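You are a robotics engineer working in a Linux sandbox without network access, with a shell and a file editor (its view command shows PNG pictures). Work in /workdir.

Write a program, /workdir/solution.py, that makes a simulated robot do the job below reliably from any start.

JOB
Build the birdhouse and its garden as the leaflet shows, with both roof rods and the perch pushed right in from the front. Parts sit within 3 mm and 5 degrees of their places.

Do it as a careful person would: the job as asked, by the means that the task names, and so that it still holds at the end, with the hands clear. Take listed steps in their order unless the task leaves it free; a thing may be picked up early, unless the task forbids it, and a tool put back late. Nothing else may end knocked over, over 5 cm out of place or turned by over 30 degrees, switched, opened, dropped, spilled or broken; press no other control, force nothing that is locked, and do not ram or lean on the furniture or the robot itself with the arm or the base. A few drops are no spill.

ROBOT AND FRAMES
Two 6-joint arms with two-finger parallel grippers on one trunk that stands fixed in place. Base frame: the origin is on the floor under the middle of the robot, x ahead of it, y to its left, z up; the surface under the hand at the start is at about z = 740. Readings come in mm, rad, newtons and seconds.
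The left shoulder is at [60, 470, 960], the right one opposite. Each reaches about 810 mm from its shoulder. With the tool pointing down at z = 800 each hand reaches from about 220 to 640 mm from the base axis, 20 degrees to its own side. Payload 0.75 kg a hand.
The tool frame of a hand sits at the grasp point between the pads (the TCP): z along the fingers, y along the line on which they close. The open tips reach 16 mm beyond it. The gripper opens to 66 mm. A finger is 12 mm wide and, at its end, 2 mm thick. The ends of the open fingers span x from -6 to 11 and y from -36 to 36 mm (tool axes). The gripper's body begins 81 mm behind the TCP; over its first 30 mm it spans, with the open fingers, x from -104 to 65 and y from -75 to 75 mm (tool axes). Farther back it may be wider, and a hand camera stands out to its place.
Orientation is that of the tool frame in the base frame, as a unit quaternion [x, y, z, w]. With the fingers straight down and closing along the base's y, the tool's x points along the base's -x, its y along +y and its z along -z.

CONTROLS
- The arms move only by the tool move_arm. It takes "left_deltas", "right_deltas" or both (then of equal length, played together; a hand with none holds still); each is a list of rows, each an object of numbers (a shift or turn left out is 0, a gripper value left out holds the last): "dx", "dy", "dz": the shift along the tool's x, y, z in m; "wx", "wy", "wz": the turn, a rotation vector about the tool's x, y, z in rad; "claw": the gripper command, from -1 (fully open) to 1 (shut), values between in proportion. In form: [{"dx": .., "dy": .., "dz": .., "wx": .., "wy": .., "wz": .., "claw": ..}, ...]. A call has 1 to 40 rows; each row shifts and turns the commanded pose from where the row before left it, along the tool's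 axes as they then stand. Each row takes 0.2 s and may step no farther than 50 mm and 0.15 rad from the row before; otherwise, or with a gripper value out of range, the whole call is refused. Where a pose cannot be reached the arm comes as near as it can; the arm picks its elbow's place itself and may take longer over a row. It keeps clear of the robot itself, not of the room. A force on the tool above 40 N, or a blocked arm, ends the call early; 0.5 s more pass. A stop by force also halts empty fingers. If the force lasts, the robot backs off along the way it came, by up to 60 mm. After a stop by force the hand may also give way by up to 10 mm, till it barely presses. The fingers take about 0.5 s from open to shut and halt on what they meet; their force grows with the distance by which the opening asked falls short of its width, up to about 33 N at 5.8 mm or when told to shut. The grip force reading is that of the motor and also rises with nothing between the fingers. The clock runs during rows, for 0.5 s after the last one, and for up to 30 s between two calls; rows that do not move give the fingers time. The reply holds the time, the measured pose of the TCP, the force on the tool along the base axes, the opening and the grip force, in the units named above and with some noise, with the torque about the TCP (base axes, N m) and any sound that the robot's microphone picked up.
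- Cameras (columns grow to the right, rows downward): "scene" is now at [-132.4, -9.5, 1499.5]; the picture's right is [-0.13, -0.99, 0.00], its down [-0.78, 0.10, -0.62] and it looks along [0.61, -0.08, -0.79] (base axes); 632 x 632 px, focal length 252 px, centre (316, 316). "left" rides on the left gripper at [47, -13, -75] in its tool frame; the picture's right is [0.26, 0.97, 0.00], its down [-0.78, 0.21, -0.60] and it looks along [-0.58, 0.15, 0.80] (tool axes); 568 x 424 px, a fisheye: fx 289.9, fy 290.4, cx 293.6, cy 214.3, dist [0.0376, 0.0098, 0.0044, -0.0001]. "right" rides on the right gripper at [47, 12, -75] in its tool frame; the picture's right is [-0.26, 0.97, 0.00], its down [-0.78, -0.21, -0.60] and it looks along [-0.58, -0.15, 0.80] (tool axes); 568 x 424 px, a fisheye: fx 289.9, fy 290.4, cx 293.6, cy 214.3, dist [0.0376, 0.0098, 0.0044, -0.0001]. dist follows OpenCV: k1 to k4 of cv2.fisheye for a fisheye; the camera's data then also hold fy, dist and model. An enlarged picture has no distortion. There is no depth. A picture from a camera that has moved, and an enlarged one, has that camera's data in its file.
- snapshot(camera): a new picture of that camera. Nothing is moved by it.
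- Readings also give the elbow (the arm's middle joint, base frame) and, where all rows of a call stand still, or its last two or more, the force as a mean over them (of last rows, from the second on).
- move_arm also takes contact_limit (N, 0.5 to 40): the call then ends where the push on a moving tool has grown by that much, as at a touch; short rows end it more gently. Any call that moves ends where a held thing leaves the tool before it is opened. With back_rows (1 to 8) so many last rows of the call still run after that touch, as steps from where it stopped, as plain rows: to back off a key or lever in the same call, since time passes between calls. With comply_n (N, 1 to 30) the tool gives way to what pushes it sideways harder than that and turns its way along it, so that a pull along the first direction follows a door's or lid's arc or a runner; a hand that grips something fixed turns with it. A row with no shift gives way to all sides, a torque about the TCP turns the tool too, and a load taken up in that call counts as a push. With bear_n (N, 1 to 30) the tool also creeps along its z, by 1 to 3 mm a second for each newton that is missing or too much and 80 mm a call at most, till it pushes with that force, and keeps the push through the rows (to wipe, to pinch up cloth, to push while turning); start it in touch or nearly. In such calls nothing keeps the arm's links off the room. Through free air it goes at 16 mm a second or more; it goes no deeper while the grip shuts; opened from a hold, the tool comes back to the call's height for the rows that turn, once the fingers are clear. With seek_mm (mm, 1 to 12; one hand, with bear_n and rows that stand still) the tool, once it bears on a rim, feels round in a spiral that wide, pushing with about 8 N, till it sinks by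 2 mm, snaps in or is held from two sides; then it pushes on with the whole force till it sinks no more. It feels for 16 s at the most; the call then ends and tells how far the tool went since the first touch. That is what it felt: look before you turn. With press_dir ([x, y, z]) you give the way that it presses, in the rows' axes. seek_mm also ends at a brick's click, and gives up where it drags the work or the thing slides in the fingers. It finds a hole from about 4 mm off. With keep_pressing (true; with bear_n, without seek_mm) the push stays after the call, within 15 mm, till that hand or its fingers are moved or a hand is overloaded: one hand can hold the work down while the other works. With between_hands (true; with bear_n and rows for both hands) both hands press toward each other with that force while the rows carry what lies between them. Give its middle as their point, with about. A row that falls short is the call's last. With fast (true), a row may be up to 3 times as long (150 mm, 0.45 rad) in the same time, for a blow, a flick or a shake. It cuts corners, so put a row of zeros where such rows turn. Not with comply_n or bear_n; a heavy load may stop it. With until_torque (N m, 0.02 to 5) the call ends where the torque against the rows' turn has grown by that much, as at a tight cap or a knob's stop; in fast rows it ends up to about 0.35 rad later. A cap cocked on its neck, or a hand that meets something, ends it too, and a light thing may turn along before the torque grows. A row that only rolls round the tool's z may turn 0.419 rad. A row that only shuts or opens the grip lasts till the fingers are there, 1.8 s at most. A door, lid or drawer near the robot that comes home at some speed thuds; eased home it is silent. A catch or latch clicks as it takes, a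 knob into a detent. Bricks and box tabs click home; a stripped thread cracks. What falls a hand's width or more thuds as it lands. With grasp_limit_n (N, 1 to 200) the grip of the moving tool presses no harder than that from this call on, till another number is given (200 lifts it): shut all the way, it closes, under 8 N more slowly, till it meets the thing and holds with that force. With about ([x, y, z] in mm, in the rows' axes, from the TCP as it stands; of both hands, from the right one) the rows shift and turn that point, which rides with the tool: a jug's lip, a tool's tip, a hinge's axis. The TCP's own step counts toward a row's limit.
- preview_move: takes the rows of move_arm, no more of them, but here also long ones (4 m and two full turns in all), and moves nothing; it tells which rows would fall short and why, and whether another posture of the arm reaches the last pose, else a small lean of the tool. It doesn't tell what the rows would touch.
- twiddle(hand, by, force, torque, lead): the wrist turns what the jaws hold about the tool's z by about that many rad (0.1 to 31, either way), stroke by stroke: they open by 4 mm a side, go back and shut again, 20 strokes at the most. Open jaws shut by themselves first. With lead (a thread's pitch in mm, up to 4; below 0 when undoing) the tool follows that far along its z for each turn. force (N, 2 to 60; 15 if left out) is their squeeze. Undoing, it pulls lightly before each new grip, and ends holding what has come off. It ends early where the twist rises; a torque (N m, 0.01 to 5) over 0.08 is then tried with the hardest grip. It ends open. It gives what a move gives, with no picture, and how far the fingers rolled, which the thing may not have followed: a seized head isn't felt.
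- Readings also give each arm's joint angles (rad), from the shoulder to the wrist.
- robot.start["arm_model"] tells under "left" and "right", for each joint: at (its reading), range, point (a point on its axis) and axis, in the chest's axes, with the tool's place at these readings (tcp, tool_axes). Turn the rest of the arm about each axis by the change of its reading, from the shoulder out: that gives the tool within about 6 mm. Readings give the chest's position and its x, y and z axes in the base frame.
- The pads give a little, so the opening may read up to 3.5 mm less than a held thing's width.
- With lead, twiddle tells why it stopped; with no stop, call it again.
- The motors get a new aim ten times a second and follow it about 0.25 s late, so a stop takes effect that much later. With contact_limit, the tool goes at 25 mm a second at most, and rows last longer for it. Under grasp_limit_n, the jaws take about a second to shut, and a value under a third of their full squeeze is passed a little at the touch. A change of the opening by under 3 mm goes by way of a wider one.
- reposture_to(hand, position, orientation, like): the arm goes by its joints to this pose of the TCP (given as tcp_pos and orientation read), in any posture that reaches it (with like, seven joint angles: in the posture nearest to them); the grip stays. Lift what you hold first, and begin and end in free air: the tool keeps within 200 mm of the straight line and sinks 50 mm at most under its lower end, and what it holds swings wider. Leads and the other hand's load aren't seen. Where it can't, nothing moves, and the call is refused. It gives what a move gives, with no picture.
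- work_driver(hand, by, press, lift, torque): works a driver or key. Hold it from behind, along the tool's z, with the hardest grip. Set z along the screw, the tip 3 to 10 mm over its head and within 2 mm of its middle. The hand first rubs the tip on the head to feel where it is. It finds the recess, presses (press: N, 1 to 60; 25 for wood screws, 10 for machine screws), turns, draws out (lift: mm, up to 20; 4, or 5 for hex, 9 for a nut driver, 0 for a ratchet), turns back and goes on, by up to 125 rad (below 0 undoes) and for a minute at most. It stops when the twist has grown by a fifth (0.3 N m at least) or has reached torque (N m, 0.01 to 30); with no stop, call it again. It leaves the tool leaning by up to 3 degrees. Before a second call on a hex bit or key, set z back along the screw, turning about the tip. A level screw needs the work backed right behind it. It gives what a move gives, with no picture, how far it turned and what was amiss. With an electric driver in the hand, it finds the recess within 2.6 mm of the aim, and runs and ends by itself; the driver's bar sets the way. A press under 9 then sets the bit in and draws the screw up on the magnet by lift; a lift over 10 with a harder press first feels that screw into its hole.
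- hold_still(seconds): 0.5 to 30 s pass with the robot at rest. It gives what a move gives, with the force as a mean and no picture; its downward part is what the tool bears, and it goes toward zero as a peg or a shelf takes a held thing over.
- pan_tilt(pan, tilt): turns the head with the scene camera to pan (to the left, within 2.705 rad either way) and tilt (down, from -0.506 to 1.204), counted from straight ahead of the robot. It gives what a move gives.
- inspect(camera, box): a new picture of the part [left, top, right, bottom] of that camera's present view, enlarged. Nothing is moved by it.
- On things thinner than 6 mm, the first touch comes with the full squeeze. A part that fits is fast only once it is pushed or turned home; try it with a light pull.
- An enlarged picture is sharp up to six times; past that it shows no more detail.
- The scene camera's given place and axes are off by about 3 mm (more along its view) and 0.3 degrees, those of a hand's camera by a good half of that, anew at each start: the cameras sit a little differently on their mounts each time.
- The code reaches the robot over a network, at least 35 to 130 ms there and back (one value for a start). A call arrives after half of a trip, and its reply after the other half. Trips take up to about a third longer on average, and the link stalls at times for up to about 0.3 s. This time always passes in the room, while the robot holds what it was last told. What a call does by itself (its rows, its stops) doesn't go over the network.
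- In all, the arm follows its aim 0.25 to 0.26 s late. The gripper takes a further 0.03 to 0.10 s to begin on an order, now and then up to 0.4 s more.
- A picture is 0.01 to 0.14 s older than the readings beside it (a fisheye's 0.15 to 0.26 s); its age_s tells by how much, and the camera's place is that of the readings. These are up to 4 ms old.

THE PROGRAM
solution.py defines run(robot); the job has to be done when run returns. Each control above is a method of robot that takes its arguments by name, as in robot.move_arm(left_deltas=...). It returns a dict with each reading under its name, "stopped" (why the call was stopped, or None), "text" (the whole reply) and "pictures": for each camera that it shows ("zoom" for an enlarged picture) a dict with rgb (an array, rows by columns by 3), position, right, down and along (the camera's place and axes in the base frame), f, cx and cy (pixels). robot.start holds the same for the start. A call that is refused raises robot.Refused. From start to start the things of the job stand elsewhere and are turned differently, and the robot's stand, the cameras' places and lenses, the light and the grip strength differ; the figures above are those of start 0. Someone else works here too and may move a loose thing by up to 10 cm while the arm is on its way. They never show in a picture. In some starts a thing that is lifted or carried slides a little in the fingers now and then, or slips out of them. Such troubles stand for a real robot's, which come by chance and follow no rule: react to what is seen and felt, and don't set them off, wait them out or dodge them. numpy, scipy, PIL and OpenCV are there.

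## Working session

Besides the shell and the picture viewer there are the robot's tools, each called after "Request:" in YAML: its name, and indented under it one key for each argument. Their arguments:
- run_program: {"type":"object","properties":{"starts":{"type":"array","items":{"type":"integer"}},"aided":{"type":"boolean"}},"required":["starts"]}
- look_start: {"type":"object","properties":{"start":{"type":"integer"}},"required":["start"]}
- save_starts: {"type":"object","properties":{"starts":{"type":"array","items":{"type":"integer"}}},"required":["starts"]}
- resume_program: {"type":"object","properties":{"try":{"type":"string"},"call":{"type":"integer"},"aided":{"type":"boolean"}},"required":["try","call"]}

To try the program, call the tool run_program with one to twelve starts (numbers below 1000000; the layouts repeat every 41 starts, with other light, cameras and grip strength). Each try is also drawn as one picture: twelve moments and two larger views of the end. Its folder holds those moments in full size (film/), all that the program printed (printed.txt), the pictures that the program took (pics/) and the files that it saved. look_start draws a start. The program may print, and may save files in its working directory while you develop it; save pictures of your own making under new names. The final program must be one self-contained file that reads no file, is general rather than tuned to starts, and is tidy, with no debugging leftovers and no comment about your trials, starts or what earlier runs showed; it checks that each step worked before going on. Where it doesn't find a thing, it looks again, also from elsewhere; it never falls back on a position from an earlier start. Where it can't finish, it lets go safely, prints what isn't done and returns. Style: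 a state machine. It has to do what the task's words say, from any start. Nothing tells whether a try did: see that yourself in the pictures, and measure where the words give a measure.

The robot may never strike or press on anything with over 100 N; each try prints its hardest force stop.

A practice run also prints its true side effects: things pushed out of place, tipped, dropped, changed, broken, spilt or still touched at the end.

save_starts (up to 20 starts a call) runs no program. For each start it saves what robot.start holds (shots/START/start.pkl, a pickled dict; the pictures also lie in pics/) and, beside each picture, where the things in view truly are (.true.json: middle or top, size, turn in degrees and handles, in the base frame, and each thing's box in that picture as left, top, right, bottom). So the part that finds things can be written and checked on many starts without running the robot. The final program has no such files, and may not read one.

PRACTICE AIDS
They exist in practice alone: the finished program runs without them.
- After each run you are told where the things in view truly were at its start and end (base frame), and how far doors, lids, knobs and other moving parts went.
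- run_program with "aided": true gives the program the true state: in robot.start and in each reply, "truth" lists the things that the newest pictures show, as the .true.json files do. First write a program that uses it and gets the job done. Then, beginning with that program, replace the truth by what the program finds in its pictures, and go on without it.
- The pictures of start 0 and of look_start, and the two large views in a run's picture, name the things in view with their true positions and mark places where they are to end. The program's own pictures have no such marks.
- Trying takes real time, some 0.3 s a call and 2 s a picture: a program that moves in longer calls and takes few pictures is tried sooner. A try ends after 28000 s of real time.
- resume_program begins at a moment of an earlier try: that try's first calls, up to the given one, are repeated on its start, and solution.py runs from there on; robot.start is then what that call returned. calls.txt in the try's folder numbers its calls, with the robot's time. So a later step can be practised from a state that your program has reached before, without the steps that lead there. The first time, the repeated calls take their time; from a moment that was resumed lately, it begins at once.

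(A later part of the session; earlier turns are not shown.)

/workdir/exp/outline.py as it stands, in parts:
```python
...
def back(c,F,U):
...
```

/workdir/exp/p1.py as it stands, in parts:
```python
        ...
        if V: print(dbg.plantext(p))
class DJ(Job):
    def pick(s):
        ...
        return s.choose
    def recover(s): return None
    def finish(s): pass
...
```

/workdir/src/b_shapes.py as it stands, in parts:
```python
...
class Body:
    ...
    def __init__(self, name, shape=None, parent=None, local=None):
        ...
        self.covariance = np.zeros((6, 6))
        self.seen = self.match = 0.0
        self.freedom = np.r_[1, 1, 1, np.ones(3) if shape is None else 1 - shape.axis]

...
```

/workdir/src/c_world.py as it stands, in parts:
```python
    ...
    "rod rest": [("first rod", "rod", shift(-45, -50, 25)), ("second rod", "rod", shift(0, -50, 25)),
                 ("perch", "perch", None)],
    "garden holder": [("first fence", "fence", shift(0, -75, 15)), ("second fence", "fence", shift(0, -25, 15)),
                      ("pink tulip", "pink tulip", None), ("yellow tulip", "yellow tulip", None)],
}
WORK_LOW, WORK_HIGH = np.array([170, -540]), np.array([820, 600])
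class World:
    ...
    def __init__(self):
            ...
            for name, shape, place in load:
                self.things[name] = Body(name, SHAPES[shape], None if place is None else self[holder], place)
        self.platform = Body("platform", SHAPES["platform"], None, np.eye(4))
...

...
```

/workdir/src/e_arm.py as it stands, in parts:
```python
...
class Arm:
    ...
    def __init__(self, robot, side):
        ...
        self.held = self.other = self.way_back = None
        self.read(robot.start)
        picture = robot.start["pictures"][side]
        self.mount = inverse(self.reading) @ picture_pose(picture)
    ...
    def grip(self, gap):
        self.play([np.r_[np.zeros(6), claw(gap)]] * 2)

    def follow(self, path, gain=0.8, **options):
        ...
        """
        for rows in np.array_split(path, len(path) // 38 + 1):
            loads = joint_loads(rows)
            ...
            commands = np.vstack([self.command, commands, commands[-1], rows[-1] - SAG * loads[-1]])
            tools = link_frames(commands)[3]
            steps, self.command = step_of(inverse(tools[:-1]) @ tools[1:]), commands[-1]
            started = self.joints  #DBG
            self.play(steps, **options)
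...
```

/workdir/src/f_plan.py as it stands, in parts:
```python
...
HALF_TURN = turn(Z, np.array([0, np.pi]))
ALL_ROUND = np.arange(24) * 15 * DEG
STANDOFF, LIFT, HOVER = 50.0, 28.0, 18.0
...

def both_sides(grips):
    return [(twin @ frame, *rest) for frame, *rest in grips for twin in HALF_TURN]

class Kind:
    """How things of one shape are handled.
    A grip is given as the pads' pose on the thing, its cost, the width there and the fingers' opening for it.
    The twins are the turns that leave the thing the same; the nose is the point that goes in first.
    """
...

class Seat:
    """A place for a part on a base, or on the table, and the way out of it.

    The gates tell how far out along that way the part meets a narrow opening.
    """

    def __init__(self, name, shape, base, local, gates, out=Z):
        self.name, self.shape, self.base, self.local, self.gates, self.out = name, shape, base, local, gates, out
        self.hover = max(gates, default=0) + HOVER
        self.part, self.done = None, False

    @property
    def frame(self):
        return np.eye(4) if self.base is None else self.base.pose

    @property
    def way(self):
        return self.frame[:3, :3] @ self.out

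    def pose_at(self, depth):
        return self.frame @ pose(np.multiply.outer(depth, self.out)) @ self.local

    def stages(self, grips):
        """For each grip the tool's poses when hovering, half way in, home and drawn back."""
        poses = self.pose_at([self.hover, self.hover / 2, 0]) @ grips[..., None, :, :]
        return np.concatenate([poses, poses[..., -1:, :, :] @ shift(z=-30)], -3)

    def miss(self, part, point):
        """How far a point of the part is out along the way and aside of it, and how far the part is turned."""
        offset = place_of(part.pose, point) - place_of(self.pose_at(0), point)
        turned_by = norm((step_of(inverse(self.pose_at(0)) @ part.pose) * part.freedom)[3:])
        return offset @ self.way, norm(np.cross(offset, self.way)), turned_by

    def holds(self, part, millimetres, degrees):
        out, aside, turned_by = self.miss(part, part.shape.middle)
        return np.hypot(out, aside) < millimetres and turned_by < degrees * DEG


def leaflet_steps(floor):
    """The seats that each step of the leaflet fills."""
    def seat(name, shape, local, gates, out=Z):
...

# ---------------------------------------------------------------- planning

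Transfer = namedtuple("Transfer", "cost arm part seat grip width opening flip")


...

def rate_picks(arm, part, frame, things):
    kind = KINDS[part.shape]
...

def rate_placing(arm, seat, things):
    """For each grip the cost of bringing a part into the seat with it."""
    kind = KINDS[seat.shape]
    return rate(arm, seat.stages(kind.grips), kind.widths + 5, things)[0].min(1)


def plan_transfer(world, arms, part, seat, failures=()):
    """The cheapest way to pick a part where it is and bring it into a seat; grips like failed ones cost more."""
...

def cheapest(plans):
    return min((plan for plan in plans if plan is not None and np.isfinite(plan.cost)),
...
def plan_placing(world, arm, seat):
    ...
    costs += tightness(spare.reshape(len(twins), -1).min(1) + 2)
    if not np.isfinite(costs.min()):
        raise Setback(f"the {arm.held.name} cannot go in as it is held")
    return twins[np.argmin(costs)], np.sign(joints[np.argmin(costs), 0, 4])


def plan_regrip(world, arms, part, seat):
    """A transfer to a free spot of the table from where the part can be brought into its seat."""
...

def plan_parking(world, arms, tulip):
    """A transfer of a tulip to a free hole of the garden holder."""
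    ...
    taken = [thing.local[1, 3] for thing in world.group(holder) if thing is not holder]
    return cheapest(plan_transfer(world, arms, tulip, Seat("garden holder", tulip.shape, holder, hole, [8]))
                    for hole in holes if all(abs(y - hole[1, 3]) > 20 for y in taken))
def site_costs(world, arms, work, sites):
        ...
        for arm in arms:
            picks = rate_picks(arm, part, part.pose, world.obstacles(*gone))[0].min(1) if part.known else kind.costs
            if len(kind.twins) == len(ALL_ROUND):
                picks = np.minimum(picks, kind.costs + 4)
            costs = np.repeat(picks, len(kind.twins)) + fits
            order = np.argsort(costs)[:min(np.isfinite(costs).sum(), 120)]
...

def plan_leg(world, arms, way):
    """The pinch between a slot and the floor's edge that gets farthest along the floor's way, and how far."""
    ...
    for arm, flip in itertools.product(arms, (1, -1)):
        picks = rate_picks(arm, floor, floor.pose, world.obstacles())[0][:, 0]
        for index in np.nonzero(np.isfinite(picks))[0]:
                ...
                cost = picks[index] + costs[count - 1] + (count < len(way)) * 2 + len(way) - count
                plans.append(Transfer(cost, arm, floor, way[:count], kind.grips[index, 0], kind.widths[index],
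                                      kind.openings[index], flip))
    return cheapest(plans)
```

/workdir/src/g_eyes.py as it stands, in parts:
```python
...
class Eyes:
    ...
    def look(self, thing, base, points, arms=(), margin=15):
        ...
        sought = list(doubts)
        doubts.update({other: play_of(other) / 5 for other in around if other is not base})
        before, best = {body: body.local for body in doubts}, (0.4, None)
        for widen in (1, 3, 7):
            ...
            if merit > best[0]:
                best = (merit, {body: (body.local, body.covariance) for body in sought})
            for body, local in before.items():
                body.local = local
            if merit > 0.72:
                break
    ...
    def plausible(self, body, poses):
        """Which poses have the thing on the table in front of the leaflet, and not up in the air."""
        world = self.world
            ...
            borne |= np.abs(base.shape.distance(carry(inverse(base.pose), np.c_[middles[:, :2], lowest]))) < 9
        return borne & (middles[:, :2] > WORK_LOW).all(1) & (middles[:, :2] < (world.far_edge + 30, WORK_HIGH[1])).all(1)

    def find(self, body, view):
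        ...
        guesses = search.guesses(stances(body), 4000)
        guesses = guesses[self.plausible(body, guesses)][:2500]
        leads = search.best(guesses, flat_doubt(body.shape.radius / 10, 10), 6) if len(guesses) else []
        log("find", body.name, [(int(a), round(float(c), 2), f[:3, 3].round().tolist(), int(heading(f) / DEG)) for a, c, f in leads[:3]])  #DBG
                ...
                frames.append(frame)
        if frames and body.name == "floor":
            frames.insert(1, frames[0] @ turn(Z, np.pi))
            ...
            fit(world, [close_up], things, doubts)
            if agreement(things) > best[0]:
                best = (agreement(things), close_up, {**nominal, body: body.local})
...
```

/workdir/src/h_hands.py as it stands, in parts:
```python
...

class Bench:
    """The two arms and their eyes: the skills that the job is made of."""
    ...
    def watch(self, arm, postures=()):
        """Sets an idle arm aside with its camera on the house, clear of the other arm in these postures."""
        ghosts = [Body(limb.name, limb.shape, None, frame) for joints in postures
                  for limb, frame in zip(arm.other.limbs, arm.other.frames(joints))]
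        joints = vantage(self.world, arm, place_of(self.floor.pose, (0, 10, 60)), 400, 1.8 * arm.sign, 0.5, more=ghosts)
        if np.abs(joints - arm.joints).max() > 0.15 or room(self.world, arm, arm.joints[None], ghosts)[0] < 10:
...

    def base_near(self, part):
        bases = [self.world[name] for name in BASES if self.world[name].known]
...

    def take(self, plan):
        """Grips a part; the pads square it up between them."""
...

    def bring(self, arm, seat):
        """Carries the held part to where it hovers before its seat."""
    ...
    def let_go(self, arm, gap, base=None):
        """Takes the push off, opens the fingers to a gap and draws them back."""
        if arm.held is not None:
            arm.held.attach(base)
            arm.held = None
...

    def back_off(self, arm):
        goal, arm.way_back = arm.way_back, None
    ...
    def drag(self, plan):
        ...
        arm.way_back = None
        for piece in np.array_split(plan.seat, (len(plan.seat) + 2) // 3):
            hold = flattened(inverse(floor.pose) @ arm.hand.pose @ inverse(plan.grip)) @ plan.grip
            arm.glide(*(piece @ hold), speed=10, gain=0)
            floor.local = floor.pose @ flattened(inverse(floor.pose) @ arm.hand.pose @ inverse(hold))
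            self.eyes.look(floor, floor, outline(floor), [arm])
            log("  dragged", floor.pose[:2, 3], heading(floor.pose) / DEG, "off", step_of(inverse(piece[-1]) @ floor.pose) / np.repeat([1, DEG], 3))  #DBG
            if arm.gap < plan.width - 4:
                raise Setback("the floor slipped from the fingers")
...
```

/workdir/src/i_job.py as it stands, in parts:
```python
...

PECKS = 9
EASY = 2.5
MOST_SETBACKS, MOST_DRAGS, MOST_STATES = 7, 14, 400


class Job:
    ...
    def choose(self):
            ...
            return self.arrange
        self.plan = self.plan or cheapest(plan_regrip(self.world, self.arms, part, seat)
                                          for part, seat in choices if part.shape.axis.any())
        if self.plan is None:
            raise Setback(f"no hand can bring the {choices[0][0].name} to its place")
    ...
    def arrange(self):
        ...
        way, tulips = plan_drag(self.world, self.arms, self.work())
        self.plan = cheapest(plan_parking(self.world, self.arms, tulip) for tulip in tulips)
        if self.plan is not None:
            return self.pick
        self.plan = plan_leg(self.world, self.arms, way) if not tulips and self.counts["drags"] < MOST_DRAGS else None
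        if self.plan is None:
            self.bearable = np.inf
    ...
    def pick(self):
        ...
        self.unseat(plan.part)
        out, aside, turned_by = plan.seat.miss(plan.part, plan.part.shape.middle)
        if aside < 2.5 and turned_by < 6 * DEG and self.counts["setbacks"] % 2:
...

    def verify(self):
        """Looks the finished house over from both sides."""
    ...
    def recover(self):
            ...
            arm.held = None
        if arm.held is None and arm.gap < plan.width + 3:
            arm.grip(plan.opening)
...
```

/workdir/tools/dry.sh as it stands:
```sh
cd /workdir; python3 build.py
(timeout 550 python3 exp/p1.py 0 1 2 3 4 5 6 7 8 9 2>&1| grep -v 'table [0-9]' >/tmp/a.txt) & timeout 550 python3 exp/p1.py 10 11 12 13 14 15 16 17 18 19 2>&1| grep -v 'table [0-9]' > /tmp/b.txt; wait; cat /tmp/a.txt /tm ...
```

View /workdir/v/a.png

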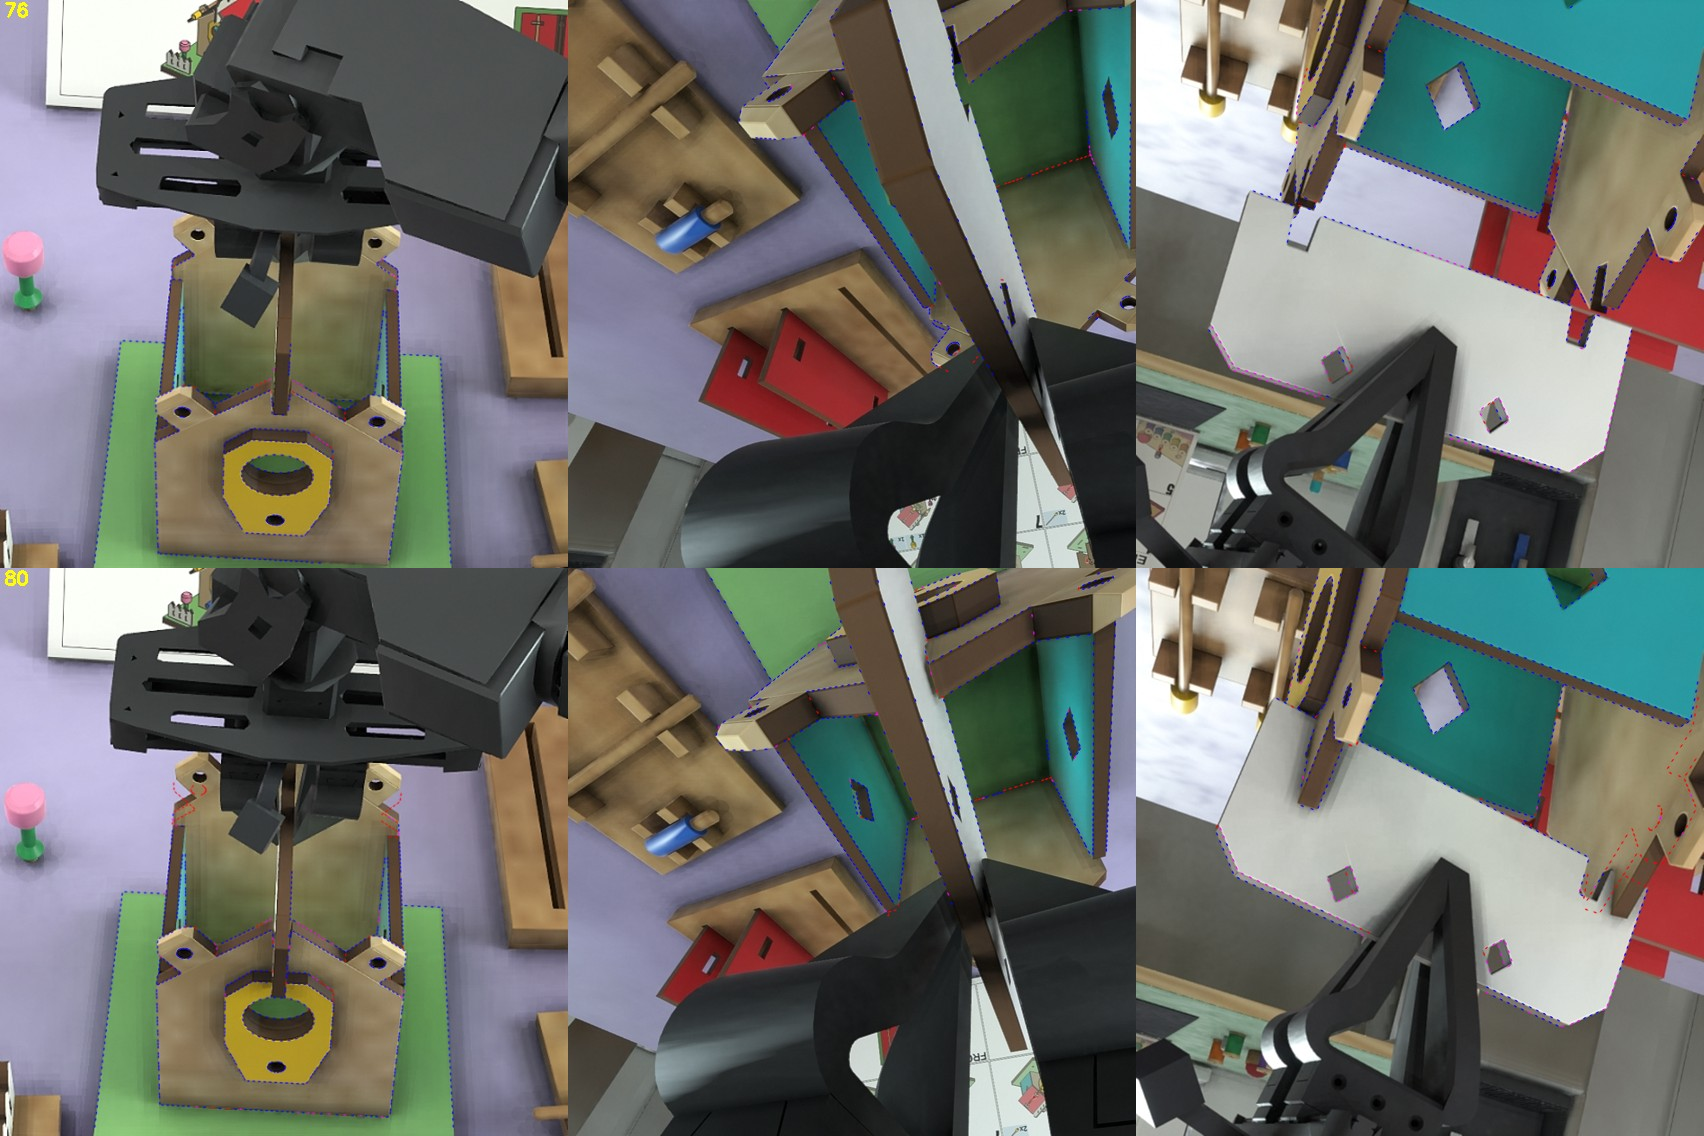

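```bash
cd /workdir && python3 - <<'E'
import sys; sys.path.insert(0,'tools')
from ed import sub
def cut(f,a,b,new):
    s=open(f).read();i=s.index(a);j=s.index(b,i) if b else len(s);open(f,'w').write(s[:i]+new+s[j:])
open('tools/ed.py','a').write('''
def cut(f,a,b,new):
    f='/workdir/'+f;s=open(f).read();i=s.index(a);j=s.index(b,i) if b else len(s);open(f,'w').write(s[:i]+new+s[j:])
''')
# ---- arm
sub('src/e_arm.py','''        for rows in np.array_split(path, len(path) // 38 + 1):''','''        for rows in np.array_split(path, len(path) // 33 + 1):''')
sub('src/e_arm.py','''            tools = link_frames(commands)[3]
''','''            tools = link_frames(commands)[3]
            tools = np.concatenate([tools[:1]] + [between(a, b, 49, 0.147) for a, b in zip(tools, tools[1:])])
''')
sub('src/e_arm.py','''    @property
    def flip(self):''','''    def ghosts(self, joints):
        """Bodies for the limbs and fingers as they would stand in a posture."""
        frames = self.frames(joints)
        return [Body(limb.name, limb.shape, None, frame) for limb, frame in zip(self.limbs[:3], frames)] + hand_at(frames[3], self.gap)

    @property
    def flip(self):''')
open('src/e_arm.py','a').write('''

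def hand_at(tool, gap):
    fingers = [Body("finger", SHAPES["finger"], None, tool @ frame) for frame in finger_frames(gap)]
    return [Body("palm", SHAPES["palm"], None, tool), *fingers]
''')
# ---- grips
cut('src/f_plan.py','def both_sides(','class Kind:','''def flat_grips(spots):
    """Grips on the edges of a board that lies flat, from rows of (x, z, angle of the pinch from x, width, opening)."""
    return [grip for x, z, angle, width, opening in spots for side in ((1, -1) if x else (1,))
            for grip in pinch_grips(shift(side * x, 3, z) @ turn(Y, side * angle) @ pose(rotation=np.c_[Z, X, Y]),
                                    width, opening, 4.8, 3, range(-30, 31, 15))]


def both_sides(grips):
    return [(twin @ frame, *rest) for frame, *rest in grips for twin in HALF_TURN]


''')
cut('src/f_plan.py','    The twins are the turns that leave the thing','class Seat:','''    The twins are the turns that leave the thing the same; the noses are the points that go in first.
    The spare grips serve only to pass the thing to the other hand.
    """

    def __init__(self, twins, noses, grips, spare_grips=()):
        pads, self.costs, self.widths, self.openings = (np.repeat(column, 2, 0) for column in zip(*grips, *spare_grips))
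        pads[1::2] = pads[1::2] @ HALF_TURN[1]
        self.grips, self.twins, self.noses = twins @ (pads @ pose(-PAD))[:, None], twins, noses
        self.spare = np.arange(len(pads)) >= 2 * len(grips)


def floor_grips():
    """Pinches between a slot and the floor's edge."""
    bars = [bar for side in (-1, 1) for bar in [(shift(70.075 * side, HOUSE_Y - 5) @ ACROSS, 29.85, 0),
                                                (shift(48 * side, -100.575), 8.85, 0.5), (shift(28 * side, 92.575), 24.85, 1)]]
    return [grip for frame, width, cost in bars for grip in pinch_grips(frame, width, width + 4.4, 5.8, cost)]


GABLE_SPOTS = [(0, 115, 0, 60, 0, 0), (36, 92, -30, 75, 20, 2)]
GABLE_TABS = [(-28, 0, -8), (28, 0, -8)]
LUG_PINCH = (42.1, 115.2, PITCH, 20, 28)
TULIP = Kind(turn(Z, ALL_ROUND), [(0, 0, -8)], round_grips(np.eye(4), [(37, 22, 90, 180, 165, 0)], 8, 14),
             round_grips(np.eye(4), [(14, 8, 90, 90, 90, 1)], 4, 12))
KINDS = {SHAPES[name]: kind for name, kind in {
    "floor": Kind(HALF_TURN[:1], [], floor_grips()),
    "plain gable": Kind(HALF_TURN, GABLE_TABS, board_grips(GABLE_SPOTS),
                        board_grips([(44, 50, 45, 120, 75, 0.5)]) + flat_grips([LUG_PINCH])),
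    "entrance gable": Kind(HALF_TURN[:1], GABLE_TABS, both_sides(board_grips(GABLE_SPOTS, 24)), both_sides(
        board_grips([(44, 50, 45, 120, 75, 0.5)]) + flat_grips([LUG_PINCH, (34.9, 80, 0, 40.2, 52)]))),
    "wall": Kind(HALF_TURN, [(-20, 0, -8), (20, 0, -8)],
                 board_grips([(0, 81, 0, 60, 0, 0), (12, 82, -45, 45, 0, 0.3), (22, 83, -45, 45, 0, 0.8)]),
                 board_grips([(34, 72, 15, 60, 45, 0.3), (33, 40, 45, 120, 75, 0.3)]) + flat_grips([(24.9, 60, 0, 37.2, 45)])),
    "ridge": Kind(HALF_TURN, [(-47, 0, 0), (47, 0, 0)], board_grips([(0, 29, 0, 60, 0, 0), (13, 36, -60, 60, 0, 0.7)]),
                  board_grips([(48, 32, 15, 105, 45, 0.3)]) + flat_grips([(30, 26, np.pi / 2, 52, 62)])),
    "roof": Kind(np.concatenate([HALF_TURN, HALF_TURN @ turn(X, np.pi)]), [(-47, 0, 0), (47, 0, 0)],
                 board_grips([(53.5 + tip_reach(90 - tilt), z, tilt, tilt, 70, z / 60)
                              for z in (0, 12, 24, 34) for tilt in np.arange(30, 91, 7.5)]),
                 board_grips([(15, 30, -45, 45, 0, 0.3)]) + flat_grips([(57.65, 0, 0, 14.7, 19.4)])),
    "rod": Kind(turn(Y, ALL_ROUND), [(0, 128, 0)], round_grips(LYING, [(-10, 14, 15, 90, 45, 0)], 5, 9),
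                round_grips(LYING, [(50, 6, 60, 120, 90, 0.5)], 3.5, 12)),
    "perch": Kind(turn(Y, ALL_ROUND), [(0, 16, 0)],
                  round_grips(LYING, [(-32, 13, 15, 75, 45, 0.2), (-19, 13, 30, 90, 45, 0)], 3.5, 9),
                  round_grips(LYING, [(9, 8, 90, 135, 105, 0.5)], 3.5, 9) + pinch_grips(shift(y=-12), 56, 66, 3.5, 1, [0])),
    "fence": Kind(HALF_TURN, [(-14, 0, -8), (14, 0, -8)],
                  board_grips([(0, 23, 0, 60, 0, 0), (8, 24, -60, 60, 0, 0.3), (23, 24, -45, 75, 15, 1.2)])
                  + pinch_grips(shift(z=21) @ ACROSS, 60, 66, 7, 0.7, range(0, 61, 15)),
                  flat_grips([(0, 14, 0, 60, 66), (8, 14.75, np.pi / 2, 46.5, 56)])),
    "pink tulip": TULIP,
    "yellow tulip": TULIP,
}.items()}


''')
sub('src/f_plan.py','''ALL_ROUND = np''','''ACROSS = turn(Z, np.pi / 2)
ALL_ROUND = np''')
cut('src/f_plan.py','class Seat:','# ---------------------------------------------------------------- planning','''class Seat:
    """A place for a part on a base, and the way out of it.

    The gates tell how far out along that way the part meets a narrow opening.
    A swerve is a sideways shift that the way takes on between two such depths.
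    """

    def __init__(self, name, shape, base, local, gates, out=Z, swerve=(0 * Z, (0, 1))):
        self.name, self.shape, self.base, self.local = name, shape, base, local
        self.gates, self.out, self.swerve, self.hover = gates, out, swerve, gates[0] + HOVER
        self.part, self.done = None, False

    @property
    def way(self):
        return self.base.pose[:3, :3] @ self.out

    def pose_at(self, depth):
        aside = np.multiply.outer(np.interp(depth, self.swerve[1], (0, 1)), self.swerve[0])
        return self.base.pose @ pose(np.multiply.outer(depth, self.out) + aside) @ self.local

    def stages(self, grips):
        """For each grip the tool's poses when hovering, half way in, home and drawn back."""
        poses = self.pose_at([self.hover, self.hover / 2, 0]) @ grips[..., None, :, :]
        return np.concatenate([poses, poses[..., -1:, :, :] @ shift(z=-STANDOFF)], -3)

    def miss(self, frame, points):
        """For a part's pose, how far these points are out along the way and aside of it, and how far it is turned."""
        places = carry(frame, points)
        out = (places - carry(self.pose_at(0), points)) @ self.way
        aside = norm(np.cross(places - carry(self.pose_at(out.mean()), points), self.way))
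        turned_by = step_of(inverse(self.pose_at(0)) @ frame)[3:] * (1 - self.shape.axis)
        return out.max(), aside.max(), norm(turned_by)

    def holds(self, frame, millimetres, degrees):
        out, aside, turned_by = self.miss(frame, [self.shape.middle])
        return np.hypot(out, aside) < millimetres and turned_by < degrees * DEG


def leaflet_steps(floor):
    """The seats that each step of the leaflet fills."""
    def seat(name, shape, *more):
        return Seat(name, SHAPES[shape], floor, *more)

    sides = (("left", -1), ("right", 1))
    return [
        [seat("back gable", "plain gable", shift(y=BACK_Y), [8.5])],
        [seat("front gable", "entrance gable", shift(y=FRONT_Y), [8.5])],
        [seat(name + " wall", "wall", shift(52 * side, HOUSE_Y) @ ACROSS, [126.5, 8.5], Z, (-9 * side * X, (11.5, 120)))
         for name, side in sides],
        [seat("ridge", "ridge", shift(0, HOUSE_Y, 107.7) @ ACROSS, [27, 14.6, 12.3])],
        [seat(name + " roof panel", "roof", shift(y=HOUSE_Y) @ slope(side) @ pose(3 * Z, np.c_[Y, Z, X]), [20],
              slope(side)[:3, 2]) for name, side in sides],
        [seat(name + " rod", "rod", shift(y=HOUSE_Y - 65) @ slope(side) @ shift(z=EYE_HEIGHT), [113, 19], -Y,
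              (6 * slope(side)[:3, 2], (116, 140))) for name, side in sides],
        [seat("perch", "perch", shift(0, FRONT_Y - 9, 44), [16], -Y)],
        [seat(name + " fence", "fence", shift(48 * side, -93), [8.5]) for name, side in sides]
        + [seat(name, name, shift(60 * side, -58), [8]) for name, side in (("pink tulip", -1), ("yellow tulip", 1))],
    ]


''')
sub('src/f_plan.py','gates, out, swerve, gates[0] + HOVER','gates, out, swerve, max(gates[0] + HOVER, swerve[1][1] + 6)')
sub('src/f_plan.py','''Transfer = namedtuple("Transfer", "cost arm part seat grip width opening flip")
''','''Transfer = namedtuple("Transfer", "cost arm part seat grip width opening flip passes_on", defaults=[False])
HANDOVER_COST = 3.0
MEETINGS = pose((370, 0, 1040), Rotation.from_quat(RANDOM.normal(size=(1500, 4))).as_matrix())
''')
sub('src/f_plan.py','''    return rate(arm, seat.stages(kind.grips), kind.widths + 5, things)[0].min(1)
''','''    costs = np.full(len(kind.costs), np.inf)
    costs[~kind.spare] = rate(arm, seat.stages(kind.grips[~kind.spare]), kind.widths[~kind.spare] + 5, things)[0].min(1)
    return costs
''')
cut('src/f_plan.py','def rate_picks(','def rate_placing(','''def rate_picks(arm, part, things, failures=()):
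    """Costs and wrist bends for picking a part with each grip and twin; grips like failed ones cost more."""
    kind = KINDS[part.shape]
    costs, flips = rate(arm, pick_stages(part.pose @ kind.grips), kind.openings, things, part)
    for failed in failures:
        if failed.arm is arm and failed.part is part:
            costs += np.exp(-norm(step_of(inverse(failed.grip) @ kind.grips) / np.repeat([20, 0.3], 3)))
    return costs + kind.costs[:, None], flips


''')
cut('src/f_plan.py','def plan_transfer(','def cheapest(','''def transfer(cost, arm, part, seat, index, flip):
    kind = KINDS[part.shape]
    return Transfer(cost, arm, part, seat, kind.grips[index], kind.widths[index[0]], kind.openings[index[0]], flip)


def best_few(costs, count):
    """The indices of the least finite costs, best first."""
    return [np.unravel_index(index, costs.shape) for index in np.argsort(costs, None)[:min(count, np.isfinite(costs).sum())]]


def plan_transfer(world, arms, part, seat, failures):
    """The cheapest way for one hand to pick a part where it is and bring it into a seat."""
    plans = []
    for arm in arms:
        costs, flips = rate_picks(arm, part, world.obstacles(), failures)
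        if np.isfinite(costs).any():
            costs += rate_placing(arm, seat, world.obstacles(part))[:, None]
        plans += [transfer(costs[index], arm, part, seat, index, flips[index]) for index in best_few(costs, 1)]
    return cheapest(plans)


''')
sub('src/f_plan.py','''    if not np.isfinite(costs.min()):
        raise Setback(f"the {arm.held.name} cannot go in as it is held")
    return twins[np.argmin(costs)], np.sign(joints[np.argmin(costs), 0, 4])
''','''    return next(((twins[index], np.sign(joints[index][0, 4])) for index in best_few(costs, 1)), None)
''')
cut('src/f_plan.py','def plan_regrip(','def plan_parking(','''def plan_meeting(giver, hold, grip, opening, things):
    """The cost and the two postures in which one hand has a part by this hold and the other by this grip."""
    arms = giver, giver.other
    joints, costs = zip(*[easiest(arm, MEETINGS[:, None] @ tool @ shift(z=[0, -STANDOFF]))
                          for arm, tool in zip(arms, (hold, grip))])
    costs = sum(cost + 0.05 * (posture[:, 0, 3:] ** 2) @ (2, 0, 1) for cost, posture in zip(costs, joints))
    for (index,) in best_few(costs, 10):
        giving, taking = (posture[index] for posture in joints)
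        around = things + giver.ghosts(giving[0])[:3]
        spare = [arm_room(giver, giving, things), hand_room(giver.tool(giving), opening, things),
                 arm_room(giver.other, taking, around), hand_room(giver.other.tool(taking), opening, around)]
        if np.min(spare) > 10:
            return costs[index], giving[0], taking[0]
    return np.inf, None, None


def plan_handover(world, giving, placing, twice):
    """The other hand's transfer of a part that it takes over, and the posture in which it is held out to it.

    `placing` has each arm's costs of seating the part; `twice` lets the part go back to the first hand after that.
    """
    part, taker = giving.part, giving.arm.other
    kind = KINDS[part.shape]
    costs = kind.costs + np.where(kind.spare & twice, 2 * HANDOVER_COST, placing[taker])
    costs = np.repeat(costs[:, None], len(kind.twins), 1)
    live = np.isfinite(costs)
    tools, gaps = MEETINGS[0] @ kind.grips[live], kind.openings[np.nonzero(live)[0]]
    spare = [hand_room(tools @ shift(z=-own), gaps, hand_at(MEETINGS[0] @ giving.grip @ shift(z=-other), giving.opening))
             for own, other in ((0, 0), (25, 0), (0, 25))]
    costs[live] += tightness(np.min(spare, 0) / 2 - 1.5)
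    for index in best_few(costs, 12):
        taking = transfer(costs[index], taker, part, giving.seat, index, 1)._replace(passes_on=kind.spare[index[0]])
        cost, held_out, posture = plan_meeting(giving.arm, giving.grip, taking.grip, taking.opening, world.obstacles(part))
        if cost < 2 and (not taking.passes_on or plan_handover(world, taking, placing, False)[0]):
            return taking._replace(cost=taking.cost + cost + HANDOVER_COST, flip=np.sign(posture[4])), held_out
    return None, None


def plan_relay(world, arms, part, seat, failures):
    """The cheapest pick of a part that goes to its seat by way of the other hand."""
    placing = {arm: rate_placing(arm, seat, world.obstacles(part)) for arm in arms}
    picks = []
    for arm in arms:
        costs, flips = rate_picks(arm, part, world.obstacles(), failures)
        costs[costs > costs.min(1, keepdims=True)] = np.inf
        spare = KINDS[part.shape].spare[:, None]
        picks += [transfer(costs[index], arm, part, seat, index, flips[index])._replace(passes_on=True)
                  for group in (spare, ~spare) for index in best_few(np.where(group, costs, np.inf), 6)]
    for twice in (False, True):
        onward = [plan_handover(world, pick, placing, twice)[0] for pick in picks]
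        plan = cheapest(pick._replace(cost=pick.cost + rest.cost) for pick, rest in zip(picks, onward) if rest)
        if plan:
            return plan
    return None


''')
sub('src/f_plan.py','def plan_parking(world, arms, tulip):','def plan_parking(world, arms, tulip, failures):')
sub('src/f_plan.py','holder, hole, [8]))','holder, hole, [8]), failures)')
sub('src/f_plan.py','''            picks = rate_picks(arm, part, part.pose, world.obstacles(*gone))[0].min(1) if part.known else kind.costs
            if len(kind.twins) == len(ALL_ROUND):
                picks = np.minimum(picks, kind.costs + 4)
''','''            picks = rate_picks(arm, part, world.obstacles(*gone))[0].min(1) if part.known else kind.costs
            picks = np.where(kind.spare, np.inf, np.minimum(picks, kind.costs + HANDOVER_COST + 1))
''')
sub('src/f_plan.py','def plan_leg(world, arms, way):','def plan_leg(world, arms, way, failures):')
sub('src/f_plan.py','rate_picks(arm, floor, floor.pose, world.obstacles())','rate_picks(arm, floor, world.obstacles(), failures)')
sub('src/f_plan.py','''                plans.append(Transfer(cost, arm, floor, way[:count], kind.grips[index, 0], kind.widths[index],
                                      kind.openings[index], flip))''','''                plans.append(transfer(cost, arm, floor, way[:count], (index, 0), flip))''')

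# ---- eyes
sub('src/c_world.py','''("perch", "perch", None)],''','''("perch", "perch", shift(45, 15.5, 25))],''')
sub('src/c_world.py','''("pink tulip", "pink tulip", None), ("yellow tulip", "yellow tulip", None)],
}''','''("pink tulip", "pink tulip", shift(0, 25, 15)), ("yellow tulip", "yellow tulip", shift(0, 75, 15))],
}
LOOSE = ("perch", "pink tulip", "yellow tulip")''')
sub('src/c_world.py','''Body(name, SHAPES[shape], None if place is None else self[holder], place)''','''Body(name, SHAPES[shape], *(() if name in LOOSE else (self[holder], place)))''')
sub('src/b_shapes.py','''        self.seen = self.match = 0.0
''','''        self.seen, self.match, self.sighted = 0.0, 0.0, None
''')
sub('src/g_eyes.py','''        doubts.update({other: play_of(other) / 5 for other in around if other is not base})
''','''        doubts.update({other: doubt(0.35, (0.6 if other.shape.axis.any() else 2.2, 0.4, 0.4)) for other in around if other is not base})
''')
sub('src/g_eyes.py','''                best = (merit, {body: (body.local, body.covariance) for body in sought})
''','''                best = (merit, {body: (body.local, body.covariance) for body in sought})
                for other in around:
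                    other.sighted = other.pose if other.match > 0.55 or other.seen < 30 else None
''')
sub('src/g_eyes.py','''        return borne & (middles''','''        others = [thing for thing in world.known() if body not in thing.chain()]
        borne[borne] = clearance(body.shape, poses[borne], others, False) > -2.5
        return borne & (middles''')
sub('src/g_eyes.py','''        guesses = guesses[self.plausible(body, guesses)][:2500]
''','''        homes = [world[holder].pose @ place for holder, load in STOCK.items() for _, shape, place in load
                 if SHAPES[shape] is body.shape and world[holder].known]
        guesses = np.concatenate([np.reshape(homes, (-1, 4, 4)), guesses])
        guesses = guesses[self.plausible(body, guesses)][:2500]
''')
sub('src/g_eyes.py','''        if frames and body.name == "floor":''','''        frames += [home for home in homes if any(norm(place_of(home - frame, body.shape.middle)) < 30 for frame in frames)]
        if frames and body.name == "floor":''')
sub('src/g_eyes.py','''            if agreement(things) > best[0]:''','''            if agreement(things) > best[0] and self.plausible(body, body.pose[None])[0]:''')
sub('src/g_eyes.py','"""Which poses have the thing on the table in front of the leaflet, and not up in the air."""','"""Which poses have the thing in front of the leaflet, and neither up in the air nor inside another."""')

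# ---- hands
sub('src/h_hands.py','''        ghosts = [Body(limb.name, limb.shape, None, frame) for joints in postures
                  for limb, frame in zip(arm.other.limbs, arm.other.frames(joints))]
''','''        ghosts = [ghost for joints in postures for ghost in arm.other.ghosts(joints)]
''')
cut('src/h_hands.py','    def base_near(','    def take(','''    def examine(self, arm, part):
        """Looks at a thing that a hand is about to grip, with the base that it stands on or near."""
        if part is arm.other.held:
            return self.eyes.look(part, None, outline(part), self.arms)
        bases = [self.world[name] for name in BASES if self.world[name].known]
        distances = [base.shape.distance(carry(inverse(base.pose), [part.middle]))[0] for base in bases]
        base = part.parent or (bases[np.argmin(distances)] if min(distances) < 60 else None)
        return self.eyes.look(part, base, outline(part), [arm], 15 if base is None else 45)

    def grasp(self, plan):
        """Closes in on a thing, looking as often as is needed, and grips it."""
        arm, part = plan.arm, plan.part

        def pads_to_go():
            return place_of(part.pose @ plan.grip, PAD) - place_of(arm.hand.pose, PAD)

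        def surprise():
            expected = pads_to_go()
            self.examine(arm, part)
            log("  surprise", pads_to_go() - expected)  #DBG
            if norm(pads_to_go() - expected) > 20:
                raise Setback(f"the {part.name} has moved")
            return norm(pads_to_go() - expected)

        if plan.opening < arm.gap - 3:
            arm.grip(plan.opening)
        self.travel(arm, arm.solve(part.pose @ plan.grip @ shift(z=-STANDOFF), plan.flip))
        if abs(plan.opening - arm.gap) > 0.7:
            arm.grip(plan.opening)
        narrow = plan.opening - plan.width < 5
        if surprise() > (1.5 if narrow else 3):
            arm.glide(part.pose @ plan.grip @ shift(z=-14 if narrow else -32))
            surprise()
        tool = part.pose @ plan.grip
        arm.way_back = tool @ shift(z=-STANDOFF)
        if narrow:
            for aside in (0, 1.3, -1.3, 2.6, -2.6):
                arm.settle(tool @ shift(0, aside, -9), 1, 2)
                arm.press(tool @ shift(0, aside, 0.5), tool[:3, 2], 4, 0)
                if pads_to_go() @ tool[:3, 2] < 2.5:
                    break
        else:
            arm.settle(tool @ shift(z=-18 if part.shape.axis.any() else -28), min((plan.opening - plan.width) / 5, 2.2))
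            arm.settle(tool, 1.3)
        if norm(pads_to_go()) > 3.7:
            raise Setback(f"the fingers are held up short of the {part.name}")
        arm.grip(0)
        log("gripped", part.name, arm.gap, pads_to_go())  #DBG
        if not plan.width - 4 < arm.gap < plan.width + 2.5:
            raise Setback(f"the fingers missed the {part.name}")

''')
cut('src/h_hands.py','    def bring(','    def back_off(','''    def hand_over(self, giving, held_out, taking):
        self.travel(giving.arm, held_out)
        self.take(taking)
        giving.arm.held = None
        self.let_go(giving.arm, giving.opening)
        self.watch(giving.arm)

    def bring(self, arm, seat, twin, flip):
        """Carries the held part to where it hovers before its seat."""
        arm.held.local = arm.held.local @ inverse(twin)
        joints = arm.solve(seat.pose_at([seat.hover, 0]) @ inverse(arm.held.local), flip)
        self.watch(arm.other, joints)
        self.travel(arm, joints[0])

    def oversee(self, part, seat):
        """Looks at a part and its seat with all cameras that have them in view."""
        points = np.vstack([outline(part), carry(seat.pose_at(0), part.shape.corners)])
        arms = [arm for arm in self.arms if arm.held is part or unit(place_of(inverse(arm.camera.pose), part.middle))[2] > 0.6]
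        self.eyes.look(part, seat.base, points, arms, max(60 - part.shape.radius, 15))
        log("  miss", seat.name, np.array(seat.miss(part.pose, KINDS[part.shape].noses)) / (1, 1, DEG), step_of(inverse(seat.pose_at(0)) @ part.pose) / np.repeat([1, DEG], 3), "pad", place_of(inverse(part.local), PAD))  #DBG

    def insert(self, arm, seat):
        """Pecks the held part through each narrow place of its way in, then pushes it home."""
        part, tries = arm.held, Counter()

        def tool(depth):
            return seat.pose_at(depth) @ inverse(part.local)

        def miss():
            return seat.miss(part.pose, KINDS[part.shape].noses)

        def look():
            self.oversee(part, seat)
            arm.way_back = tool(seat.hover)
            return part.middle

        def line_up(depth, tolerance):
            for _ in range(3):
                out, aside, turned_by = miss()
                if abs(out - depth) > 2.2 or aside > tolerance or turned_by > 1.2 * tolerance * DEG:
                    arm.glide(tool(depth), speed=14 if out > depth + 20 else 7, gain=0.5)

        seen_at = look()
        if miss()[0] > seat.gates[0] and miss()[1] > 4:
            line_up(max(miss()[0], seat.hover - 6), 4)
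        while tries[None] < len(PUSHES):
            gate = next((gate for gate in seat.gates if miss()[0] > gate - 1.7), None)
            tries[gate] += 1
            if gate is None:
                arm.press(tool(-PUSHES[tries[None] - 1]), seat.way, 6, 0.3)
                seen_at = look()
                if miss()[0] < 0.9:
                    return
                continue
            if tries[gate] > PECKS:
                raise Setback(f"the {part.name} does not go in")
            if tries[gate] > 1:
                arm.glide(pose(seat.way * (gate + 3 - miss()[0])) @ arm.hand.pose, speed=7, gain=0)
            if tries[gate] > 1 or miss()[0] > gate + 1:
                line_up(gate + 3, 2)
                if tries[gate] > 1 or norm(part.middle - seen_at) > 24:
                    seen_at = look()
                line_up(gate + 3, 0.7)
            arm.press(tool(gate - 5), seat.way, 4, 0.3)
            log("  peck", gate, tries[gate], np.array(miss()) / (1, 1, DEG))  #DBG
            if seat.way[2] < 0.5:
                seen_at = look()

    def let_go(self, arm, gap, base=None):
        """Takes the push off, opens the fingers to a gap and draws them back."""
        if arm.held is not None:
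            arm.held.attach(base)
            arm.held = None
        arm.follow(arm.joints[None], 0, comply_n=30)
        arm.grip(gap)
        arm.way_back = arm.hand.pose @ shift(z=-STANDOFF)
        self.back_off(arm)

''')
sub('src/h_hands.py','''class Bench:''','''PECKS = 9
PUSHES = (2.5, 5, 9, 14)


class Bench:''')
sub('src/h_hands.py','''        for piece in np.array_split(plan.seat, (len(plan.seat) + 2) // 3):
            hold = flattened(inverse(floor.pose) @ arm.hand.pose @ inverse(plan.grip)) @ plan.grip
            arm.glide(*(piece @ hold), speed=10, gain=0)
''','''        for piece in np.array_split(plan.seat, (len(plan.seat) + 2) // 3):
            hold = flattened(inverse(floor.pose) @ arm.hand.pose @ inverse(plan.grip)) @ plan.grip
            arm.glide(*(piece @ hold), speed=10, gain=0)
            lag = (piece[-1] @ hold - arm.hand.pose)[:2, 3]
            if 4 < norm(lag) < 18:
                arm.glide(shift(*lag) @ piece[-1] @ hold, speed=10, gain=0)
''')

# ---- job
sub('src/i_job.py','PECKS = 9\n','')
sub('src/i_job.py','''        self.plan = self.plan or cheapest(plan_regrip(self.world, self.arms, part, seat)
                                          for part, seat in choices if part.shape.axis.any())
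''','''        if self.plan is None or self.plan.cost > HANDOVER_COST + 0.5:
            self.plan = cheapest([self.plan] + [plan_relay(self.world, self.arms, *choice, self.failures) for choice in choices])
''')
sub('src/i_job.py','self.arms, tulip) for','self.arms, tulip, self.failures) for')
sub('src/i_job.py','''        self.plan = plan_leg(self.world, self.arms, way) if not tulips and self.counts["drags"] < MOST_DRAGS else None
''','''        if not tulips and self.counts["drags"] < MOST_DRAGS:
            self.plan = plan_leg(self.world, self.arms, way, self.failures)
''')
cut('src/i_job.py','        out, aside, turned_by = plan.seat.miss(','    def verify(','''        self.counts[plan.seat] += 1
        out, aside, turned_by = plan.seat.miss(plan.part.pose, KINDS[plan.part.shape].noses)
        if aside < 3 and turned_by < 8 * DEG and self.counts[plan.seat] % 3 and not plan.passes_on:
            return self.place
        self.bench.draw_out(plan.arm, plan.seat.way, max(plan.seat.hover - out, 15))
        return self.bring

    def bring(self):
        plan = self.plan
        placing = None if plan.passes_on else plan_placing(self.world, plan.arm, plan.seat)
        if placing is None:
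            return self.pass_on
        self.bench.bring(plan.arm, plan.seat, *placing)
        return self.place

    def pass_on(self):
        """Gives the part to the other hand, which can bring it to its seat."""
        giving = self.plan._replace(grip=inverse(self.plan.part.local))
        placing = {arm: rate_placing(arm, giving.seat, self.world.obstacles(giving.part)) for arm in self.arms}
        taking, held_out = plan_handover(self.world, giving, placing, True)
        if taking is None:
            raise Setback(f"the {giving.part.name} cannot go in as it is held")
        note("plan", taking)  #DBG
        try:
            self.bench.hand_over(giving, held_out, taking)
        finally:
            if taking.arm.held is not None:
                self.plan = taking
        return self.bring

    def place(self):
        plan = self.plan
        self.bench.insert(plan.arm, plan.seat)
        plan.seat.part = plan.part
        self.bench.let_go(plan.arm, min(plan.width + 6, plan.opening), plan.seat.base)
        return self.check

    def check(self):
        """Looks whether the part sits, and whether the boards that the ridge does not yet tie still stand upright."""
        seat = self.plan.seat
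        self.bench.oversee(seat.part, seat)
        if seat not in self.seats:
            return self.choose
        standing = self.seats[:4] if seat in self.seats[:4] else []
        if not seat.holds(seat.part.pose, 2, 1.5 if standing else 3.5):
            raise Setback(f"the {seat.name} does not sit right")
        seat.part.local, seat.done = seat.local, True
        log("DONE", seat.name)  #DBG
        self.counts["setbacks"], self.bearable = 0, EASY
        for other in [other for other in standing if other.done and other is not seat]:
            if other.part.sighted is None or not other.holds(other.part.sighted, 2, 1.5):
                self.bench.oversee(other.part, other)
                other.done = other.holds(other.part.pose, 2, 1.5)
                log("LEANS", other.name, not other.done)  #DBG
        return self.choose

''')
cut('src/i_job.py','        if arm.held is None and arm.gap < plan.width + 3:','        if arm.held is not None:\n            self.eyes','''        for each in self.arms:
            if each.held is None and each.shut:
                bench.let_go(each, each.gap + 4.5)
            bench.back_off(each)
''')
sub('src/e_arm.py','''        self.play([np.r_[np.zeros(6), claw(gap)]] * 2)''','''        self.shut = gap == 0
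        self.play([np.r_[np.zeros(6), claw(gap)]] * 2)''')
sub('src/e_arm.py','''        self.read(robot.start)
''','''        self.shut = False
        self.read(robot.start)
''')

# ---- dry run
cut('exp/p1.py','class DJ(Job):','    def recover(','''    def take(s,p):
        a=p.arm;a.gap=p.opening
        if V: print(dbg.plantext(p))
        else: print(' %s%s%.1f'%('>' if p.passes_on else ''.join(w[0] for w in p.seat.name.split()).upper(),a.side[0],p.cost),end='')
        s.travel(a,a.solve(p.part.pose@p.grip@shift(z=-STANDOFF),p.flip))
        go(a,a.solve(p.part.pose@p.grip,p.flip));p.part.parent,p.part.local=a.hand,inverse(p.grip);a.held=p.part;a.gap=p.width
    def insert(s,a,seat): a.glide(seat.pose_at(0)@inverse(a.held.local))
    def oversee(s,*a): pass
Arm.follow=lambda s,path,*a,**k: go(s,path[-1])
class DJ(Job):
''')
E
bash tools/dry.sh
```

```text
0 (500,-69,-83): GHl0.0 DRAGr8(340,11,-83) BGl0.1 FGl0.0 LWl0.0 RWl2.7 Rr0.3 RRPr0.6 LRPr0.9 RRr0.0 LRr0.7 >r4.3 Pl3.6 PTl0.1 YTl1.4 LFl1.6 RFl1.9 [23s]
1 (515,57,175): GHl0.0 DRAGl5(475,57,-109) DRAGl6(355,17,-79) BGl0.1 FGl0.0 LWl0.0 GHl0.0 DRAGr2(355,57,-79) RWl0.8 Rr0.9 RRPr0.9 LRPr1.6 RRr0.0 LRr0.6 >r4.5 Pl3.8 PTl0.1 YTl0.1 LFl1.8 RFl1.9 [27s]
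2 (537,28,-73): GHl0.0 DRAGl6(417,48,2) BGl0.0 FGl0.1 LWl0.0 RWl0.3 Rr1.0 RRPr1.5 DRAGl7(477,8,-103) LRPr3.1 RRr0.0 LRr1.2 Pr0.4 YTl0.1 PTl0.4 LFl0.8 RFl1.3 [19s]
3 (552,-62,-90): GHl0.0 GHl0.4 DRAGr6(432,-22,-90) BGl1.2 FGl0.2 LWl2.4choose: no hand can bring the first wall to its place
 [18s]
4 (543,51,-77): DRAGl7(403,71,-77) BGl0.1 FGl0.0 LWl0.0 RWl1.3 Rr1.9 RRPr0.7 LRPr1.6 RRr0.0 LRr0.9 >r4.4 Pl3.8 PTl0.1 YTl0.2 LFl1.3 RFl1.3 [14s]
5 (547,-16,-110): GHl0.0 GHl0.0 DRAGr8(387,44,-80) BGl0.1 FGl0.1 LWl0.1 RWl2.2 Rr0.9 RRPr0.8 DRAGr1(407,24,-95) LRPr2.4 RRr0.0 LRr1.2 Pr1.1 PTl0.1 YTl0.1 LFl1.3 RFl1.3 [19s]
6 (457,7,-91): DRAGl6(337,7,-91) BGl0.1 FGl0.0 LWl0.0 RWl2.0 Rr0.3 LRPr0.8 RRPr1.8 RRr0.0 LRr0.7 >r5.5 Pl4.5 PTl0.1 YTl0.4 LFl1.2 RFl1.9 [14s]
7 (456,54,83): DRAGl9(436,54,-6) BGl0.1 FGl0.1 LWl0.2 RWl0.9 Rr1.5 RRPr0.6 LRPr2.4 RRr0.0 LRr0.1 Pr2.1 PTl0.2 LFl1.0choose: no hand can bring the first fence to its place
 [14s]
8 (365,-10,12): DRAGl6(345,50,-78) BGl0.0 FGl0.0 LWl0.0 RWl0.9 Rr0.7 RRPr0.7 LRPr1.2 RRr0.0 LRr0.6 >r4.3 Pl3.6 YTl0.3 PTl1.9 LFl1.9 RFl1.9 [14s]
9 (468,115,-99): DRAGl5(368,95,-39) BGl0.0 FGl0.0 LWl0.0 RWl0.2 Rr0.9 RRPr0.5 LRPr1.7 LRr0.0 RRr0.0 Pr2.7 PTl0.1 YTl0.8 LFl1.5 DRAGr3(368,115,-84) RFl1.9 [15s]
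10 (556,99,-179): GHl0.0 DRAGl9(376,59,-89) BGl0.1 FGl0.0 LWl0.0 RWl0.9 Rr1.4 LRPr1.2 RRPr1.7 RRr0.0 LRr1.3 >r4.4 Pl3.8 YTl0.1 PTl0.4 LFl0.9 RFl1.9 [19s]
11 (541,-31,-87): GHl0.0 DRAGr8(381,-51,-87) BGl0.9 FGl0.2 LWl2.1 >l3.8 RWr3.5 Rr0.1 RRPr1.0 LRPr1.8 RRr0.0 LRr0.2 Pr1.6 PTl0.1 LFl0.8 YTl0.9choose: no hand can bring the second fence to its place
 [20s]
12 (410,39,162): DRAGl8(350,39,-78) BGl0.0 FGl0.0 LWl0.0 RWl1.3 Rr0.7 RRPr0.6 LRPr2.1 RRr0.0 LRr0.4 Pr3.2 PTl0.1 YTl0.8 LFl1.9 RFl1.9 [13s]
13 (455,62,-99): DRAGl5(355,42,-84) BGl0.0 FGl0.0 LWl0.0 RWl1.1 Rr0.8 RRPr1.1 LRPr2.1 RRr0.0 LRr0.7 >r5.5 Pl3.6 PTl0.1 YTl0.1 LFl1.6 RFl1.9 [15s]
14 (526,0,-90): GHl0.0 DRAGl7(386,40,-90) BGl0.2 FGl0.0 LWl0.1 RWl1.8 Rr1.3 LRPr0.7 DRAGr2(386,0,-90) RRPr1.2 RRr0.0 LRr0.6 Pr2.2 PTl0.1 YTl0.4 LFl0.8 RFl1.4 [18s]
15 (463,-68,-99): DRAGr6(343,-8,-84) BGl0.2 FGl0.0 LWl0.1 DRAGl3(363,-68,-114) >l6.1 RWr5.8 Rr0.0  !route LRPr1.0 DRAGr1(363,-48,-99) RRPr1.2 RRr0.0 LRr0.6 Pr1.4 PTl0.1 LFl0.8 YTl2.0 RFl2.3 [19s]
16 (434,88,-90): DRAGl4(354,68,-75) BGl0.0 FGl0.0 LWl0.0 RWl0.7 Rr1.0 RRPr0.3 LRPr1.6 RRr0.0 LRr0.6 >r4.5 Pl3.8 PTl0.1 YTl0.2 LFl1.9 RFl1.9 [13s]
17 (537,74,-104): GHl0.0 DRAGl6(417,114,-44) BGl0.0 FGl0.0 LWl0.0 RWl1.4 Rr1.9 RRPr0.3 LRPr1.4 LRr0.0 RRr0.0 DRAGr4(417,74,-104) Pr2.6 PTl0.1 YTl0.1 LFl1.1 RFl1.3 [16s]
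18 (503,-35,-92): GHl0.0 DRAGr6(383,-35,-92) BGl0.8 FGl0.2 LWl1.2 >l5.0 RWr4.6 Rr0.1 RRPr0.6 LRPr1.8 RRr0.0 LRr0.4 Pr2.4 PTl0.1 YTl0.4 LFl0.8 RFl2.9 [17s]
19 (461,-27,-104): DRAGr6(341,13,-89) BGl0.1 FGl0.0 LWl0.0 RWl1.9 Rr0.4 LRPr1.0 RRPr1.0 RRr0.0 LRr0.6 Pr1.4 PTl0.1 YTl0.4 LFl1.3 RFl1.9 [12s]
```

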